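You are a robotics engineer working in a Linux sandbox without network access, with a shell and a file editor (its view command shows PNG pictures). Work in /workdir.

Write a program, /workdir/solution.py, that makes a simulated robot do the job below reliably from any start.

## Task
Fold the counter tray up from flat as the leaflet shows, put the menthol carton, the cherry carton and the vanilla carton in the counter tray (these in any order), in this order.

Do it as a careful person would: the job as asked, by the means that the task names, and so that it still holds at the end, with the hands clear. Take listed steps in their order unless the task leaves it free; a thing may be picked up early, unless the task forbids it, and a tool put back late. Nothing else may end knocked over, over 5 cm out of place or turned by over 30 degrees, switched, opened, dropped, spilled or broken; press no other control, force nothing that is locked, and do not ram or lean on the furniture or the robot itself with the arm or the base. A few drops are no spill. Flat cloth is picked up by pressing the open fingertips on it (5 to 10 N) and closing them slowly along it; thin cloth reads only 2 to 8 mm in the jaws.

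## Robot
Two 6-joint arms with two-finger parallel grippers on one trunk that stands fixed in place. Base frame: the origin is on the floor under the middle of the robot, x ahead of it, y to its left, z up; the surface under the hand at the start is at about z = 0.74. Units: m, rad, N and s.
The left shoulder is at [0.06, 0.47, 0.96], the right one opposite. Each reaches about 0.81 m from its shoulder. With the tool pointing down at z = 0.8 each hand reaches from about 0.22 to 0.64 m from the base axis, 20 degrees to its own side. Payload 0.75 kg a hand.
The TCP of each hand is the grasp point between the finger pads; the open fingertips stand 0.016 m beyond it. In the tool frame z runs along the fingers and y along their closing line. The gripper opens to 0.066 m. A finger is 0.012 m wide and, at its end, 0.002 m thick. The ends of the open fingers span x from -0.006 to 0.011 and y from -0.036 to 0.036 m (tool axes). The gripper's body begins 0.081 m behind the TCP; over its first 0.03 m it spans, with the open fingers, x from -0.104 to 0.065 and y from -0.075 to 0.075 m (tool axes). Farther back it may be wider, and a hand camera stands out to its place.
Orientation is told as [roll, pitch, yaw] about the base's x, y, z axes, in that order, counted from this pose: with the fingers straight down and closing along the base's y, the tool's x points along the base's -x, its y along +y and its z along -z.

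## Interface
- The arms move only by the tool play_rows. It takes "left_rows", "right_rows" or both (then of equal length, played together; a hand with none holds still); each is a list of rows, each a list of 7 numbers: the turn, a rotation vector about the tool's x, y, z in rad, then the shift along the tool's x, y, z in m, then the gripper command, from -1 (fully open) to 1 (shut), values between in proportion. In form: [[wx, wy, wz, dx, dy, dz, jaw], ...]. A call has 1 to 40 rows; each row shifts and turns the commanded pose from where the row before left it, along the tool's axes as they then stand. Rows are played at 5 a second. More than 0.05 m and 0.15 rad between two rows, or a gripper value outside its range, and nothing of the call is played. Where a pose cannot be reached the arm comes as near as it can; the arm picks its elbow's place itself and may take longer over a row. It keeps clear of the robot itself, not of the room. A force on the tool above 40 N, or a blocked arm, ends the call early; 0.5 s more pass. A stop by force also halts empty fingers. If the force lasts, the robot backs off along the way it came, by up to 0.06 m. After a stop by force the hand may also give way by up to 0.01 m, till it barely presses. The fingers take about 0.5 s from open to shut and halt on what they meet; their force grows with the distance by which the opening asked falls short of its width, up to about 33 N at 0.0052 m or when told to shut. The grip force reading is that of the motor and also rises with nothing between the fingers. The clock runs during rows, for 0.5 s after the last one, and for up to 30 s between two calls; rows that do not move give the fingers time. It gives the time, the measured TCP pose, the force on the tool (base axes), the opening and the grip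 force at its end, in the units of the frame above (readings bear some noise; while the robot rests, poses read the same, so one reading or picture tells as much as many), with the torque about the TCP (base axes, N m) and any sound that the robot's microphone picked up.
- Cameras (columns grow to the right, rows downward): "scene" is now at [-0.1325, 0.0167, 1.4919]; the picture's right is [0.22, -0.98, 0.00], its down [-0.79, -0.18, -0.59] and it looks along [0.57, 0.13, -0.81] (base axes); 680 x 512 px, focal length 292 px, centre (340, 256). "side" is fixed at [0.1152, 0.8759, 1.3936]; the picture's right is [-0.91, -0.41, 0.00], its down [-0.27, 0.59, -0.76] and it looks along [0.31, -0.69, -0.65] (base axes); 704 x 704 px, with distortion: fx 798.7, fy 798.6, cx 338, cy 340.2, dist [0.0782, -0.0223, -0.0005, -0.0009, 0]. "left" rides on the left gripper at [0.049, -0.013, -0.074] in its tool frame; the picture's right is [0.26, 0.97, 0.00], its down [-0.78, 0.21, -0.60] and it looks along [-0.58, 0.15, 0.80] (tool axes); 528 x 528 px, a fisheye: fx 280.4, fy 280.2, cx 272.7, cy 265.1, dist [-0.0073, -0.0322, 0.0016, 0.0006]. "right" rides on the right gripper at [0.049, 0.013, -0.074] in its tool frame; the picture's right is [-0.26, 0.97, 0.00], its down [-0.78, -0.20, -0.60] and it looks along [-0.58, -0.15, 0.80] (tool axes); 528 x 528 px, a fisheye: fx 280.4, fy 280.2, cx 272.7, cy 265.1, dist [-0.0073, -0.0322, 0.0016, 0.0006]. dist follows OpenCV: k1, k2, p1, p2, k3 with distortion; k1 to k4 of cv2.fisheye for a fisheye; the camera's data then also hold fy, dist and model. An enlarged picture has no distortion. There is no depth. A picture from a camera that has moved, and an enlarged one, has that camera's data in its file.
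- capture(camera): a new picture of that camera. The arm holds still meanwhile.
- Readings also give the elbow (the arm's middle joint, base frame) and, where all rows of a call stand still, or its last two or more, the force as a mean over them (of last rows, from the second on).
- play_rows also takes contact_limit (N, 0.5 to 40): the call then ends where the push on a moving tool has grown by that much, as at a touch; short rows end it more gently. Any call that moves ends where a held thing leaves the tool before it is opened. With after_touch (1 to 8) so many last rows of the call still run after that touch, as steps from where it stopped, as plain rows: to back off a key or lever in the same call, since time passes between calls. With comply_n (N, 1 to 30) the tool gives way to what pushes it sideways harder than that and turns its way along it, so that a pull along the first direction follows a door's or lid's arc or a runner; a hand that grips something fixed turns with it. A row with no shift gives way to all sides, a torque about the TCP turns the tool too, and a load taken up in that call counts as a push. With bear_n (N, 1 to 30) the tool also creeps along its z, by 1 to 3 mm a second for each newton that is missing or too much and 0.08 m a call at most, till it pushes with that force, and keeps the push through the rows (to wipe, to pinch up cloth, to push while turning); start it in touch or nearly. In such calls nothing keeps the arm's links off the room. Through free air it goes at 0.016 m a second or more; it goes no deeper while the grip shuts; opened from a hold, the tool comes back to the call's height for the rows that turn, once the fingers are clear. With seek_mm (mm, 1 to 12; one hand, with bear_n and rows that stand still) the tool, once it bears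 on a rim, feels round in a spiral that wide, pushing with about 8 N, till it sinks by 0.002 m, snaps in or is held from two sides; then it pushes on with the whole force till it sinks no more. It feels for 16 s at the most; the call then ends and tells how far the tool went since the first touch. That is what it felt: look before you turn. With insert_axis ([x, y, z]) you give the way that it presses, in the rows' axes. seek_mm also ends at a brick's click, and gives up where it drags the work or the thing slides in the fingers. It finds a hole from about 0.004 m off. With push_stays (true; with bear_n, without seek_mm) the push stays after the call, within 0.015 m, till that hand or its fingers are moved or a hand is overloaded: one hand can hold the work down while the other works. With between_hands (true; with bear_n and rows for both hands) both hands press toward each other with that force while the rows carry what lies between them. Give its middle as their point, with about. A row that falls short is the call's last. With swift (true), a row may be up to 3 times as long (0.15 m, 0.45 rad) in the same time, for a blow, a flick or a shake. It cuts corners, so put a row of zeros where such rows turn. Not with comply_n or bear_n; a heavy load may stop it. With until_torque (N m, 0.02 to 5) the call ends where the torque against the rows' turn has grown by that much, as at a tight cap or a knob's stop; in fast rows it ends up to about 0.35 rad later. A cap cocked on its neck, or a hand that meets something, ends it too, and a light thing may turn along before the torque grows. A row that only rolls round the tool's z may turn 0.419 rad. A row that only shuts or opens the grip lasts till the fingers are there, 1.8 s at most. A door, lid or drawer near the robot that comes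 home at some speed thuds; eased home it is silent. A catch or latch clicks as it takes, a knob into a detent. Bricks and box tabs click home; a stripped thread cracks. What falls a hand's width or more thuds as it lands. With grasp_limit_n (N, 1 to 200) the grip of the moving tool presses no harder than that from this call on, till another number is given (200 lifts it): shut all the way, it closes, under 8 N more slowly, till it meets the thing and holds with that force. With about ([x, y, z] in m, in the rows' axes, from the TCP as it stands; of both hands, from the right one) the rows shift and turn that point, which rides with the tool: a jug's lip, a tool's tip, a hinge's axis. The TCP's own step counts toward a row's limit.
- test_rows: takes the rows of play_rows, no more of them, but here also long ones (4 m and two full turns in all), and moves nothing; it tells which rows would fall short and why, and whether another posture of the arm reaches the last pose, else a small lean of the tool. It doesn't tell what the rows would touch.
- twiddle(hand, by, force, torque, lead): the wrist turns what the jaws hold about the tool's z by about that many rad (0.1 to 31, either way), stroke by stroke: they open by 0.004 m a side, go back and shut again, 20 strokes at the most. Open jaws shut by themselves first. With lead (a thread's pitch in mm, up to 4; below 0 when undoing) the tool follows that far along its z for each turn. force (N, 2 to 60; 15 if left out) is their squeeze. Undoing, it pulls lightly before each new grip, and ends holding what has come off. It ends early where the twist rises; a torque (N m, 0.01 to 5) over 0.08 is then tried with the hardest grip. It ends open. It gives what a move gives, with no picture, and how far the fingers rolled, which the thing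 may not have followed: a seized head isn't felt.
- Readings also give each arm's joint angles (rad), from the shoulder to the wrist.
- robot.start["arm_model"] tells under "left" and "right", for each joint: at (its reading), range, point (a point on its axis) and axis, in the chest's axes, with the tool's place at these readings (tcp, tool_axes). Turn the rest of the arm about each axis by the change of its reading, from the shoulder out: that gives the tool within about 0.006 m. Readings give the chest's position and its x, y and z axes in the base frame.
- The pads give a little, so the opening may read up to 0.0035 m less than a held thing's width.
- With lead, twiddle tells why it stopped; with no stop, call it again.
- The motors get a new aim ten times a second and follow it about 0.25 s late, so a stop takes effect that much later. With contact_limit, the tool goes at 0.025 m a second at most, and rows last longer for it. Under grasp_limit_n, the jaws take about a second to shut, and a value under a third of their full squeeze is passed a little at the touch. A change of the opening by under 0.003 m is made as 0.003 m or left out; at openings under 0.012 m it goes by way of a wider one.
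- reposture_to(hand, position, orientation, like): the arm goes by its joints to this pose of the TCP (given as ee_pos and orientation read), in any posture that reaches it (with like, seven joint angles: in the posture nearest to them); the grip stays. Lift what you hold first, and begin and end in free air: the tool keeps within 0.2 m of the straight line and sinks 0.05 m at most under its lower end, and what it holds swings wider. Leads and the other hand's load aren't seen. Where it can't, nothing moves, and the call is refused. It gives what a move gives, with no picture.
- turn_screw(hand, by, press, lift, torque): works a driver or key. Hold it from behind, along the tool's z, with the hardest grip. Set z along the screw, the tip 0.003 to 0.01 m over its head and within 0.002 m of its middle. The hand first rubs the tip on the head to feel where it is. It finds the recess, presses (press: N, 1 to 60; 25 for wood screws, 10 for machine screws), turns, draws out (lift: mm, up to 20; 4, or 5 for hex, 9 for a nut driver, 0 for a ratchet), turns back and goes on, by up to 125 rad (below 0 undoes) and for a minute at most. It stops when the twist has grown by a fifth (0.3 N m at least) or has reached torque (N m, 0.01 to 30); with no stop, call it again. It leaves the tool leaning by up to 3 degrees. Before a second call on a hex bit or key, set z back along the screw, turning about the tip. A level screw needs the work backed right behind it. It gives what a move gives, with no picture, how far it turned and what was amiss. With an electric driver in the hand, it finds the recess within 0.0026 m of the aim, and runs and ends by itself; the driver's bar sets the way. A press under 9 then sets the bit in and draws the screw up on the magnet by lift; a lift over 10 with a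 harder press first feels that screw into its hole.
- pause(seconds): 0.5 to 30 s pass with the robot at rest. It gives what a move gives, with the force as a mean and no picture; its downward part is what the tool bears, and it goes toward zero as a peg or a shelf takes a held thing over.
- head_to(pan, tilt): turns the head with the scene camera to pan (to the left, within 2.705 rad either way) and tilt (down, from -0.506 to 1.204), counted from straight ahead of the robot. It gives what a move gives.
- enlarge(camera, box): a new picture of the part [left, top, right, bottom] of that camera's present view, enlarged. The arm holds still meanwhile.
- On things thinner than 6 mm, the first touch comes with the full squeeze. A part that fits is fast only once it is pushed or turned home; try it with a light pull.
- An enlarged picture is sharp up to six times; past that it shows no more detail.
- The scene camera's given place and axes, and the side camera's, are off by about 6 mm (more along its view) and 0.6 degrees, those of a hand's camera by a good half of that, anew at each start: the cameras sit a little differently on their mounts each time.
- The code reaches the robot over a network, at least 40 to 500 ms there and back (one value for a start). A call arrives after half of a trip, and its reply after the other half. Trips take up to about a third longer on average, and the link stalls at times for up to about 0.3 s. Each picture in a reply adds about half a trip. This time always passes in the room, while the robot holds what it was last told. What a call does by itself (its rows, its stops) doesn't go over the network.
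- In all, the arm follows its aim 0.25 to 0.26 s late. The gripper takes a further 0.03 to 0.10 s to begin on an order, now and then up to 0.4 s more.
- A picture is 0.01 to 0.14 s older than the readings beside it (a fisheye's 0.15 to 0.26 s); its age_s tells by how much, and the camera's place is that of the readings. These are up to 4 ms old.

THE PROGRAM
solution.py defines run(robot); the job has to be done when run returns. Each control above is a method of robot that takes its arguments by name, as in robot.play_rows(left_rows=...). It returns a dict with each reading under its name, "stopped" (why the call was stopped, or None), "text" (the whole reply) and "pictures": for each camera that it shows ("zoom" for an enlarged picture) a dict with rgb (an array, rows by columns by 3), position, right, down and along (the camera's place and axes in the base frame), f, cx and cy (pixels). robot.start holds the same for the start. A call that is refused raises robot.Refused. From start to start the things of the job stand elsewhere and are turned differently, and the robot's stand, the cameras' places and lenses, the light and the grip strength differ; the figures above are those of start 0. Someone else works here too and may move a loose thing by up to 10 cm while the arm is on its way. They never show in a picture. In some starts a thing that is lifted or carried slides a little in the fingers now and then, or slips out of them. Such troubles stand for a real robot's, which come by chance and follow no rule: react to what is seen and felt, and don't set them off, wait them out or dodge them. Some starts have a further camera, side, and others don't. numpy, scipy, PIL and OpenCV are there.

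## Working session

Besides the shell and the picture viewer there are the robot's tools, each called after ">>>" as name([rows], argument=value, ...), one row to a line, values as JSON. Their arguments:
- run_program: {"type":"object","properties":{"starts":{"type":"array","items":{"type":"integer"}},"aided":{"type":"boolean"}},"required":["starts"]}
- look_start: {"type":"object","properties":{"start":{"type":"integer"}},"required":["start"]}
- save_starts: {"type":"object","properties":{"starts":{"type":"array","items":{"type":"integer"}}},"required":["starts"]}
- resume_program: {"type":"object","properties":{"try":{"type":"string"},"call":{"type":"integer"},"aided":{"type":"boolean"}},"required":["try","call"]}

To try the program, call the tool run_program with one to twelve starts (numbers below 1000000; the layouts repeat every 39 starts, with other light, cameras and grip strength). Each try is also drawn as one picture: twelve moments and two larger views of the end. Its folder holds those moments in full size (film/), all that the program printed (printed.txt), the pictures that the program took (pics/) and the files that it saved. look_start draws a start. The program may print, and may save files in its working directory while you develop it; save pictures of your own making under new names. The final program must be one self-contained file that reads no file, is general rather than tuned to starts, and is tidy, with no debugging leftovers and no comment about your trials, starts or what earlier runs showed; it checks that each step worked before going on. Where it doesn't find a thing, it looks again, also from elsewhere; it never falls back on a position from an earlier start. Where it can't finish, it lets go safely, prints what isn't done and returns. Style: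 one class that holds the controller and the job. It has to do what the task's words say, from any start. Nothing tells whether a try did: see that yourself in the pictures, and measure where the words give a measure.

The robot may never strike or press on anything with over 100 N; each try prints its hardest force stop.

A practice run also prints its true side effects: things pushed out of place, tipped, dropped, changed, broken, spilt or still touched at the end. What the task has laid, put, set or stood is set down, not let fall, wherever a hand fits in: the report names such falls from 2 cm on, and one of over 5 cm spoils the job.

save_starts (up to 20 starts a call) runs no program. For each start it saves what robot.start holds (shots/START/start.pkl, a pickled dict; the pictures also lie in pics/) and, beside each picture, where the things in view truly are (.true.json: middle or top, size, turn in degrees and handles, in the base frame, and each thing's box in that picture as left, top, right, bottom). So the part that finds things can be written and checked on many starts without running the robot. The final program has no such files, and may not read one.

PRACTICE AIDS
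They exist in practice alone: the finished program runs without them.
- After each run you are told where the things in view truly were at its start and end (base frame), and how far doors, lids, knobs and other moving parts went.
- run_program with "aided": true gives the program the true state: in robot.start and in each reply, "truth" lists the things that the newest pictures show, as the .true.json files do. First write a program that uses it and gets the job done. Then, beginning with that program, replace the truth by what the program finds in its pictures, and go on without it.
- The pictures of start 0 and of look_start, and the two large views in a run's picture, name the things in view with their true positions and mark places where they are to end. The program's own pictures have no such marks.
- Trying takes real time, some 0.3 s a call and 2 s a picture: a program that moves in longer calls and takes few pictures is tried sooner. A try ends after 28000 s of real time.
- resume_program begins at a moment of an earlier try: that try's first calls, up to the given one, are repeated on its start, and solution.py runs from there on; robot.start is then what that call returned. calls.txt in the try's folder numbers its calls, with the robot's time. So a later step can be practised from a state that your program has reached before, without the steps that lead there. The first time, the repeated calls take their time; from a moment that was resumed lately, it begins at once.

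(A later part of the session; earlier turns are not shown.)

```bash
cd /workdir; ls; wc -l src/*.py
```

```text
an1.py
an2.py
an3.py
an4.py
an5.py
an6.py
an7.py
cal.pkl
ctl.py
dev.py
e1.py
e10.py
e11.py
e12.py
e13.py
e14.py
e15.py
e16.py
e17.py
e18.py
e19.py
e2.py
e20.py
e21.py
e22.py
e23.py
e24.py
e25.py
e26.py
e27.py
e28.py
e29.py
e3.py
e30.py
e31.py
e32.py
e33.py
e34.py
e35.py
e36.py
e37.py
e38.py
e39.py
e4.py
e40.py
e41.py
e42.py
e43.py
e44.py
e45.py
e46.py
e47.py
e48.py
e49.py
e5.py
e6.py
e7.py
e8.py
e9.py
geo.py
kin.py
lastrun.sh
lay.py
lg.sh
lib0.py
mk.py
mk2.py
mont.py
off.py
ops.py
ortho.py
patch_log.py
pics
poses.pkl
runs
seg.sh
shots
sm.py
solution.py
src
start0
sub.py
summ.py
t1.py
t2.py
t3.py
t4.py
t5.py
t6.py
t7.py
v
vis0.py
vlib.py
vt.py
  153 src/a_model.py
  298 src/b_vision.py
  111 src/c_arm.py
  223 src/d_control.py
  160 src/e_sense.py
  359 src/f_fold.py
  235 src/g_job.py
    2 src/h_main.py
 1541 total
```

```bash
cd /workdir; cat src/a_model.py; cat mk2.py
```

```text
"""Fold a roll-end counter tray up from its flat blank and put three cartons into it.

Lengths are in metres and fold angles in degrees. The tray's own frame has u along its length
(towards the left arm), v across it (towards the robot) and z up from the table top.
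"""
import itertools
import re
from collections import Counter
from contextlib import suppress
from types import SimpleNamespace

import cv2
import numpy as np
from scipy import ndimage
from scipy.optimize import least_squares
from scipy.spatial.transform import Rotation

TABLE = 0.74
X, Y, Z = np.eye(3)
SIGNS = (1, -1)


def unit(vector):
    vector = np.asarray(vector, float)
    return vector / np.linalg.norm(vector, axis=-1, keepdims=True)


def turn(rotvec):
    return cv2.Rodrigues(np.asarray(rotvec, float))[0]


def rotvec_of(matrix):
    return Rotation.from_matrix(matrix).as_rotvec()


def spin(axis, degrees):
    return turn(np.radians(degrees) * np.asarray(axis, float))


def sind(degrees):
    return np.sin(np.radians(degrees))


def cosd(degrees):
    return np.cos(np.radians(degrees))


def ramp(first, last, step):
    """Even steps, none longer than step, from just after first up to last."""
    return np.linspace(first, last, int(np.ceil(abs(last - first) / step - 1e-9)) + 1)[1:]


# ---------------------------------------------------------------------------------------------
# The blank and the cartons

CARD, PIVOT = 0.003, 0.001
FLOOR_U, FLOOR_V = 0.1159, 0.0624
EAR_U = 0.112
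WALL, OUTER, TOP, INNER = 0.0526, 0.053, 0.0067, 0.0504
CARTON = np.array([0.07, 0.044, 0.044])

# A point on each crease and its axis, in the flat blank.
CREASES = {('wall', sv): (sv * FLOOR_V * Y, sv * X) for sv in SIGNS}
CREASES.update({('ear', su, sv): (su * EAR_U * X, -su * Y) for su in SIGNS for sv in SIGNS})
CREASES.update({(name, su): (su * u * X, -su * Y) for su in SIGNS for name, u in (
    ('outer', FLOOR_U), ('top', FLOOR_U + OUTER), ('inner', FLOOR_U + OUTER + TOP))})
# A state of the tray is x, y, yaw and then the fold angle of each crease.
FOLD = {crease: 3 + k for k, crease in enumerate(CREASES)}


def make_panel(outline_mm, creases, signs=(1, 1), solid=True):
    """A convex slab of card: its face planes, which of them are teal, and points on its edges."""
    corners = np.c_[np.array(outline_mm) * signs / 1000, np.zeros(len(outline_mm))]
    top = CARD if solid else CARD + 1e-4
    planes, teal, edges = [[0, 0, 1, top], [0, 0, -1, 0]], [solid, solid], []
    for a, b in zip(corners, np.roll(corners, -1, 0)):
        normal = np.cross(unit(b - a), Z)
        normal *= np.sign(normal @ (a - corners.mean(0)))
        planes.append([*normal, normal @ a])
        teal.append(any(max(abs(np.cross(p - at, axis)[2]) for p in (a, b)) < 1e-6 for at, axis in CREASES.values()))
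        count = int(np.linalg.norm(b - a) / 0.005)
        edges += [(a + (b - a) * (k + 0.5) / count + z * Z, unit(b - a), teal[-1]) for k in range(count) for z in (0, top)]
    points, tangents, on_crease = map(np.array, zip(*edges))
    return SimpleNamespace(creases=creases, corners=corners, points=points, tangents=tangents, on_crease=on_crease,
                           planes=np.array(planes + planes[:8 - len(planes)]), teal=np.resize(teal, 8))


def make_blank():
    def box(u0, u1, v0, v1):
        return [(u0, v0), (u1, v0), (u1, v1), (u0, v1)]

    ear = [(112, 113), (144, 111), (168.9, 97.3), (168.9, 68.3), (165.3, 64.6), (112, 64.4)]
    panels = [make_panel(box(-115.9, 115.9, -62.4, 62.4), [])]
    for s in SIGNS:
        flap = [('outer', s), ('top', s), ('inner', s)]
        panels += [make_panel(box(-112, 112, 62.4, 115), [('wall', s)], (1, s)),
                   make_panel(box(115.9, 168.9, -63.2, 63.2), flap[:1], (s, 1)),
                   make_panel(box(168.9, 175.6, -59.3, 59.3), flap[:2], (s, 1)),
                   make_panel([(175.6, -59.3), (226, -56.3), (226, 56.3), (175.6, 59.3)], flap, (s, 1))]
        for sv in SIGNS:
            panels += [make_panel(ear, [('wall', sv), ('ear', s, sv)], (s, sv)),
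                       make_panel(box(226, 229, 20.5, 44.5), flap, (s, sv), solid=False),
                       make_panel(box(106.2, 110.8, 19.8, 45.4), [], (s, sv), solid=False)]
    return panels


PANELS = make_blank()
ON_CREASE = np.concatenate([panel.on_crease for panel in PANELS])


def lying(pose):
    """Origin and axes of something that lies on the table at x, y, yaw."""
    return np.array([pose[0], pose[1], TABLE]), spin(Z, pose[2])


def place(panel, state):
    """Origin and axes that carry a panel from the flat blank to where it is in this state."""
    origin, axes = lying(state)
    for crease in panel.creases:
        at, axis = CREASES[crease]
        at = at + Z * PIVOT
        folded = axes @ spin(axis, state[FOLD[crease]])
        origin, axes = origin + (axes - folded) @ at, folded
    return origin, axes


def cast(eye, targets, state, panels):
    """For rays from eye through targets: the depth of the first hit (1 at the target), and if it is teal."""
    depth, teal = np.full(len(targets), np.inf), np.zeros(len(targets), bool)
    rays = (targets - eye).T.astype('f4')
    for panel in panels:
        origin, axes = place(panel, state)
        normals = panel.planes[:, :3] @ axes.T
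        slope = normals.astype('f4') @ rays + np.float32(1e-12)
        meet = (panel.planes[:, 3] - normals @ (eye - origin)).astype('f4')[:, None] / slope
        entering = np.where(slope < 0, meet, 0)
        enter = entering.max(0)
        hit = (enter < np.where(slope > 0, meet, np.inf).min(0)) & (enter < depth)
        depth[hit], teal[hit] = enter[hit], panel.teal[entering[:, hit].argmax(0)]
    return depth, teal


def edge_points(state):
    placed = [(panel, *place(panel, state)) for panel in PANELS]
    return (np.vstack([origin + panel.points @ axes.T for panel, origin, axes in placed]),
            np.vstack([panel.tangents @ axes.T for panel, _, axes in placed]))


def carton_corners(pose):
    origin, axes = lying(pose)
    return origin + (np.array(list(itertools.product((-0.5, 0.5), (-0.5, 0.5), (0, 1)))) * CARTON) @ axes.T


import sys,base64,glob,argparse
ap=argparse.ArgumentParser(); ap.add_argument('-r',nargs=2); ap.add_argument('-u',default=''); ap.add_argument('-m',type=int,default=99); ap.add_argument('-s',default=''); ap.add_argument('-p',default=''); ap.add_argument('-f',action='store_true'); ap.add_argument('-x'); a=ap.parse_args()
src=''.join(open(f).read() for f in sorted(glob.glob('src/*.py')))
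if not a.f:
    st='None'
    if a.r: st=f'pickle.loads(__import__("base64").b64decode({base64.b64encode(open(glob.glob(f"runs/{a.r[0]}_*")[0]+f"/state_{a.r[1]}.pkl","rb").read())!r}))'
    src+=open('dev.py').read()+f"\nUNTIL={a.u.split(',')!r}\nMAXSTEPS={a.m}\nSPLIT={ {k.split(':')[0]:int(k.split(':')[1]) for k in a.s.split(',') if k}!r}\nPICS={a.p.split(',')!r}\n"+(open(a.x).read() if a.x else '')+f"STATE={st}\n"
compile(src,'solution.py','exec'); open('solution.py','w').write(src)
```

```bash
cd /workdir; cat src/b_vision.py
```

```text
# ---------------------------------------------------------------------------------------------
# Seeing. A camera is a pair: its position and its axes (right, down, along) as columns.

# Tests on (green - red) and (blue - green), as shares of the brightness, with the table as white.
CARTON_COLOURS = {'menthol': lambda green, blue: (green > 0.08) & (blue < -0.03),
                  'cherry': lambda green, blue: (green < -0.12) & (blue > -0.03),
                  'vanilla': lambda green, blue: (np.abs(green + 0.03) < 0.06) & (blue < -0.1)}


def camera_of(picture):
    axes = np.column_stack([picture['right'], picture['down'], picture['along']])
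    return np.array(picture['position'], float), Rotation.from_matrix(axes).as_matrix()


def moved(camera, change):
    return camera[0] + change[:3], turn(change[3:6]) @ camera[1]


def project(picture, camera, points):
    seen = (points - camera[0]) @ camera[1]
    flat, depth = seen[..., :2], seen[..., 2:]
    if picture.get('model') == 'fisheye':
        radius = np.linalg.norm(flat, axis=-1, keepdims=True) + 1e-12
        angle = np.minimum(np.arctan2(radius, depth), 1.4)
        flat = flat / radius * angle * np.polyval([*picture['dist'][::-1], 1], angle ** 2)
    else:
        flat = flat / depth
    return flat * [picture['f'], picture.get('fy', picture['f'])] + [picture['cx'], picture['cy']]


def sample(image, pixels):
    pixels = pixels.astype('f4')
    return cv2.remap(image.astype('f4'), pixels[..., 0], pixels[..., 1], cv2.INTER_LINEAR)


def table_grid(centre, half, step):
    xs, ys = (middle + np.arange(-round(h / step), round(h / step) + 1) * step for middle, h in zip(centre, half))
    return np.stack(np.meshgrid(xs, ys, [TABLE], indexing='ij'), -1)[:, :, 0]


def shadow(eye, points):
    """Where the rays from eye through points meet the table."""
    return eye + (points - eye) * (eye[2] - TABLE) / (eye[2] - points[..., 2:])


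def disc(radius):
    return cv2.getStructuringElement(cv2.MORPH_ELLIPSE, (2 * radius + 1,) * 2)


def opened(mask, radius):
    return cv2.morphologyEx(mask.astype('u1'), cv2.MORPH_OPEN, disc(radius)) > 0


def grown(mask, radius):
    return cv2.dilate(mask.astype('u1'), disc(radius)) > 0


def blobs(mask, least):
    labels, _ = ndimage.label(mask)
    sizes = np.bincount(labels.ravel())[1:]
    return [labels == k + 1 for k in np.argsort(-sizes) if sizes[k] >= least]


def read_colours(picture, camera):
    """The picture, with its colours balanced on the table top and sorted into kinds."""
    rgb = cv2.GaussianBlur(picture['rgb'].astype('f4'), (0, 0), 0.8)
    table = sample(rgb, project(picture, camera, table_grid((0.42, 0), (0.14, 0.55), 0.005))).reshape(-1, 3)
    table = table[table.sum(1) > 0.75 * np.percentile(table.sum(1), 98)]
    red, green, blue = np.moveaxis(rgb / np.maximum(np.median(table, 0), 1), 2, 0)
    total = red + green + blue + 0.05
    view = dict(picture, level=green - red, light=total / 3, green=(green - red) / total, blue=(blue - green) / total)
    view['teal'] = (view['green'] > 0.1) & (view['blue'] > -0.025)
    bare = (view['light'] > 0.45) & (np.abs(view['green']) < 0.1) & (np.abs(view['blue']) < 0.045)
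    view['clear'] = ~grown(opened(~view['teal'] & ~bare, 4), 2)
    view['evidence'] = np.where(view['teal'], 1, -1) * view['clear']
    return view


def render(eye, grid, state, panels, behind=None):
    """Depth and teal of these panels along the rays to a table grid, drawn over an earlier result."""
    depth, teal = [a.copy() for a in behind or (np.full(grid.shape[:2], np.inf), np.zeros(grid.shape[:2], bool))]
    for panel in panels:
        origin, axes = place(panel, state)
        cells = (shadow(eye, origin + panel.corners @ axes.T) - grid[0, 0])[:, :2] / (grid[1, 1] - grid[0, 0])[:2]
        low, high = np.maximum([cells.min(0) - 3, cells.max(0) + 4], 0).astype(int)
        window = np.s_[low[0]:high[0], low[1]:high[1]]
        shape = depth[window].shape
        near, colour = (a.reshape(shape) for a in cast(eye, grid[window].reshape(-1, 3), state, [panel]))
        teal[window] = np.where(near < depth[window], colour, teal[window])
        depth[window] = np.minimum(near, depth[window])
    return depth, teal


def search_tray(view, camera, state, reach, yaws):
    """The state with the tray moved to where its outline matches best within reach of where it is."""
    step = 0.003
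    small = table_grid(state[:2], (0.27, 0.27), step)
    large = table_grid(state[:2], 0.27 + np.asarray(reach), step)
    evidence = sample(view['evidence'], project(view, camera, large))
    best = (-np.inf, None)
    for yaw in yaws:
        trial = np.r_[state[:2], yaw, state[3:]]
        covered = np.isfinite(render(camera[0], small, trial, PANELS)[0])
        scores = cv2.matchTemplate(evidence, (1.5 * covered - 0.5 * grown(covered, 5)).astype('f4'), cv2.TM_CCORR)
        _, score, _, (column, row) = cv2.minMaxLoc(scores)
        if score > best[0]:
            trial[:2] += large[row, column, :2] - small[0, 0, :2]
            best = score, trial
    return best[1]


def rolled(bend):
    """How a bend of an end flap is shared by its top crease and its inner crease."""
    top = min(max(bend - 13, bend / 2), 90)
    return top, bend - top


def fold_options(state):
    """The folds that each part may have come to. A wall never falls far back, and an end hides its ears."""
    options = {('wall', sv): np.arange(max(state[FOLD['wall', sv]] - 20, 0), 112, 2) for sv in SIGNS}
    for su in SIGNS:
        if state[FOLD['outer', su]] < 15:
            options.update({('ear', su, sv): np.arange(-70, 124, 3) for sv in SIGNS})
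        options['outer', su] = [(outer, *rolled(bend)) for outer in range(0, 96, 6) for bend in range(0, 181, 12)]
    return options


def scan_folds(view, camera, state, parts):
    """The state with each of these parts set, in turn, to that of its folds which matches the picture best."""
    grid = table_grid(state[:2] + [0.03, 0], (0.24, 0.28), 0.0015)
    evidence = sample(view['evidence'], project(view, camera, grid))
    state = state.copy()
    for part, options in parts.items():
        columns = [FOLD[name, part[1]] for name in ('outer', 'top', 'inner')] if part[0] == 'outer' else [FOLD[part]]
        moving = [panel for panel in PANELS if part in panel.creases]
        rest = render(camera[0], grid, state, [panel for panel in PANELS if part not in panel.creases])
        options, scores = [state[columns].copy(), *options], []
        for option in options:
            state[columns] = option
            scores.append(evidence[render(camera[0], grid, state, moving, rest)[1]].sum())
        scores[0] += 20
        state[columns] = options[np.argmax(scores)]
    return state


def step_along(image, pixels, normals, reach, least, accept):
    """Where the image falls most steeply along each normal, among the places that accept allows."""
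    steps = np.arange(-reach - 4, reach + 4.1, 0.5)
    line = pixels[:, None] + steps[:, None] * normals[:, None]
    profile, steps = sample(image, line), steps[8:-8]
    fall = (profile[:, 6:-10] - profile[:, 10:-6]) * accept(line[:, 3:-13], line[:, 16:])
    peak = np.argmax(fall * (1 - 0.3 * np.abs(steps) / reach), 1)
    rows, around = np.arange(len(peak))[:, None], np.clip(peak, 2, len(steps) - 3)[:, None] + np.arange(-2, 3)
    weights = np.maximum(fall[rows, around] - 0.6 * fall[rows, around].max(1, keepdims=True), 0) + 1e-9
    offsets = (weights * steps[around]).sum(1) / weights.sum(1)
    return pixels + offsets[:, None] * normals, fall[rows[:, 0], peak] > least


def edge_normals(pixels, along, outward):
    """Unit normals of edges in a picture, from points a little along each edge and a little outside it."""
    normals = unit(along - pixels)[:, ::-1] * [1, -1]
    return normals * np.sign(((outward - pixels) * normals).sum(1, keepdims=True))


def settle(distances, change, spread, scale):
    """Robust Gauss-Newton steps on distances(change) with a prior; gives the change and its information."""
    free = np.flatnonzero(spread)
    start = distances(change)
    slopes = np.column_stack([(distances(change + 1e-3 * spread * (np.arange(len(spread)) == k)) - start) / 1e-3
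                              for k in free]) / scale
    change, step = change.copy(), np.zeros(len(free))
    for _ in range(5):
        misses = start / scale + slopes @ step
        weighted = slopes.T / (1 + misses ** 2)
        information = weighted @ slopes + np.eye(len(free))
        step -= np.linalg.solve(information, weighted @ misses + change[free] / spread[free] + step)
    change[free] += step * spread[free]
    return change, information / np.outer(spread[free], spread[free]), np.abs(misses) * scale


def fit_edges(view, camera, state, spread, reaches):
    """Refine the camera (six numbers) and the tray's state, each within its spread, on the teal edges."""
    change = np.zeros(len(spread))
    for reach in reaches:
        lens, now = moved(camera, change), state + change[6:]
        points, tangents = edge_points(now)
        aside = unit(np.cross(tangents, points - lens[0])) * 0.0007
        (depth_a, teal_a), (depth_b, teal_b) = (cast(lens[0], points + s * aside, now, PANELS) for s in SIGNS)
        pixels = project(view, lens, points)
        hidden_by = (1 - np.minimum(depth_a, depth_b)) * np.linalg.norm(points - lens[0], axis=1)
        kept = (teal_a != teal_b) & (hidden_by < 0.003) & (sample(view['clear'], pixels[None])[0] > 0.99)
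        if kept.sum() < 20:
            return SimpleNamespace(camera=camera, state=state, count=0, share=0)
        outward = points + aside * np.where(teal_a, -1, 1)[:, None]
        normals = edge_normals(*(project(view, lens, p[kept]) for p in (points, points + 1e-3 * tangents, outward)))
        targets, found = step_along(
            view['level'], pixels[kept], normals, reach, 0.05,
            lambda inner, outer: (sample(view['teal'], inner) > 0.5) & (sample(view['clear'], outer) > 0.99))
        # The outside of a crease is rounded, so its outline lies a little within the slabs.
        inset = (points - outward) * ON_CREASE[:, None]

        def distances(change):
            now = project(view, moved(camera, change), (edge_points(state + change[6:])[0] + inset)[kept])
            return ((now - targets) * normals).sum(1)[found]

        change, information, misses = settle(distances, change, spread, max(0.6, reach / 5))
    count = (misses < 1.3).sum()
    return SimpleNamespace(camera=moved(camera, change), state=state + change[6:], information=information,
                           count=count, share=count / kept.sum())


def spread_of(camera=(0, 0), pose=(0, 0), folds=0):
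    """How far a fit may move the camera's place and aim, the tray's place and yaw, and the folds."""
    return np.r_[np.repeat(camera, 3), pose[0], pose[0], pose[1], np.full(len(FOLD), folds)]


def fit_tray(view, camera, state, parts):
    """Fit the tray's pose and folds to a picture, supposing first that it has moved and then that it was folded."""
    fits = []
    for start in [state] + [scan_folds(view, camera, state, parts)] * bool(parts):
        start = search_tray(view, camera, start, (0.12, 0.12), start[2] + np.arange(-24, 25, 4))
        fit = fit_edges(view, camera, start, spread_of(pose=(0.01, 3), folds=1), (12, 8, 5))
        for _ in range(2):
            start, settled = scan_folds(view, camera, fit.state, parts), fit.state
            fit = fit_edges(view, camera, start, spread_of(pose=(0.005, 2), folds=3), (7, 5, 3, 3))
            if np.abs(start - settled).max() < 5:
                break
        fits.append(fit)
    return max(fits, key=lambda fit: fit.count * fit.share)


def fit_mount(picture, gap, mount):
    """How a hand's camera truly sits on the tool, from the outline of the open fingers in its picture."""
    edges = [((0.008, gap / 2 + 0.0021), (0.204, 0.422, -1), np.linspace(0.003, 0.028, 12), 1),
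             ((0.008, gap / 2), (-1, 0, 0), np.linspace(0.002, 0.008, 5), -1),
             ((-0.0018, gap / 2), (-0.352, 0.096, -1), np.linspace(0.004, 0.05, 12), -1)]
    points, along, outward = np.array([
        (np.array([*corner, 0.01575]) + k * np.array(way) + 1e-4 * np.array([(0, 0, 0), way, out * Y])) * [1, side, 1]
        for side in SIGNS for corner, way, places, out in edges for k in places]).swapaxes(0, 1)
    light = cv2.GaussianBlur(picture['rgb'].astype('f4').max(2), (0, 0), 0.7)
    change = np.zeros(6)
    for reach in (25, 20, 12, 8, 4, 3):
        pixels = [project(picture, moved(mount, change), p) for p in (points, along, outward)]
        normals = edge_normals(*pixels)
        targets, found = step_along(-light, pixels[0], normals, reach, 15, lambda inner, _: sample(light, inner) < 75)
        change, information, _ = settle(
            lambda change: ((project(picture, moved(mount, change), points) - targets) * normals).sum(1)[found],
            change, np.array([0.005, 0.004, 0.006, 0.004, 0.004, 0.004]), max(0.5, reach / 8))
    return change, information


def map_table(view, camera):
    """How much room each place on the table top has, and the front corners of the leaflet's stand if it is seen."""
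    step = 0.004
    grid = table_grid((0.55, 0), (0.4, 0.72), step)
    pixels = project(view, camera, grid)
    light, green, blue = (cv2.GaussianBlur(sample(view[k], pixels), (0, 0), 1) for k in ('light', 'green', 'blue'))
    middle = (np.abs(grid - [0.41, 0, TABLE]) < [0.06, 0.4, 1]).all(2)
    top = (light > 0.6) & (np.abs(green) < 0.02) & (np.abs(blue) < 0.02) & middle
    for _ in range(3):
        trend = [grid @ np.linalg.lstsq(grid[top], tint[top], rcond=None)[0] for tint in (green, blue)]
        top = (light > 0.55) & (np.abs(green - trend[0]) < 0.012) & (np.abs(blue - trend[1]) < 0.011)
        top = np.any([blob for blob in blobs(opened(top, 2), 100) if (blob & middle).any()], 0)
    extent = cv2.fillConvexPoly(np.zeros(top.shape, 'u1'), cv2.convexHull(np.argwhere(top)[:, ::-1].astype('i4')), 1) > 0
    paper = opened((light > 0.55) & (blue - trend[1] > 0.011) & (np.abs(green) < 0.06), 1) & ~grown(~extent, 4)
    corners = None
    for blob in blobs(opened(ndimage.binary_fill_holes(grown(paper, 1)), 4), 600)[:1]:
        points = grid[blob & paper]
        corners = np.array([points[np.argmin(points @ [1, side * 0.7, 0])] for side in SIGNS])
        extent &= ~grown(blob, 2)
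    return SimpleNamespace(grid=grid, step=step, room=step * ndimage.distance_transform_edt(extent), stand=corners)


def find_carton(view, camera, grid, name, allowed):
    """x, y, yaw of the carton whose outline best explains a patch of its colour, or None."""
    step = grid[1, 0, 0] - grid[0, 0, 0]
    pixels = project(view, camera, grid)
    mask = sample(CARTON_COLOURS[name](view['green'], view['blue']) & (view['light'] > 0.12), pixels) > 0.5
    mask = opened(mask, 1)
    ways = np.array([(cosd(a), sind(a), 0) for a in range(0, 360, 10)]).T
    best = (np.inf, None)
    for blob in blobs(grown(mask, round(0.004 / step)), 0.002 / step ** 2)[:6]:
        points = grid[blob & mask]
        bounds = (points @ ways).max(0) + step / 2
        middle = points.mean(0) + (camera[0] - points.mean(0)) * CARTON[2] / 2 / (camera[0][2] - TABLE)
        if not allowed(middle):
            continue

        def misses(pose):
            return ((shadow(camera[0], carton_corners(pose)) @ ways).max(0) - bounds) / 0.002

        for yaw in range(0, 180, 30):
            fit = least_squares(misses, [*middle[:2], yaw], loss='soft_l1', x_scale=[0.001, 0.001, 2])
            if fit.cost < min(best[0], 110):
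                best = fit.cost, fit.x
    return best[1]
```

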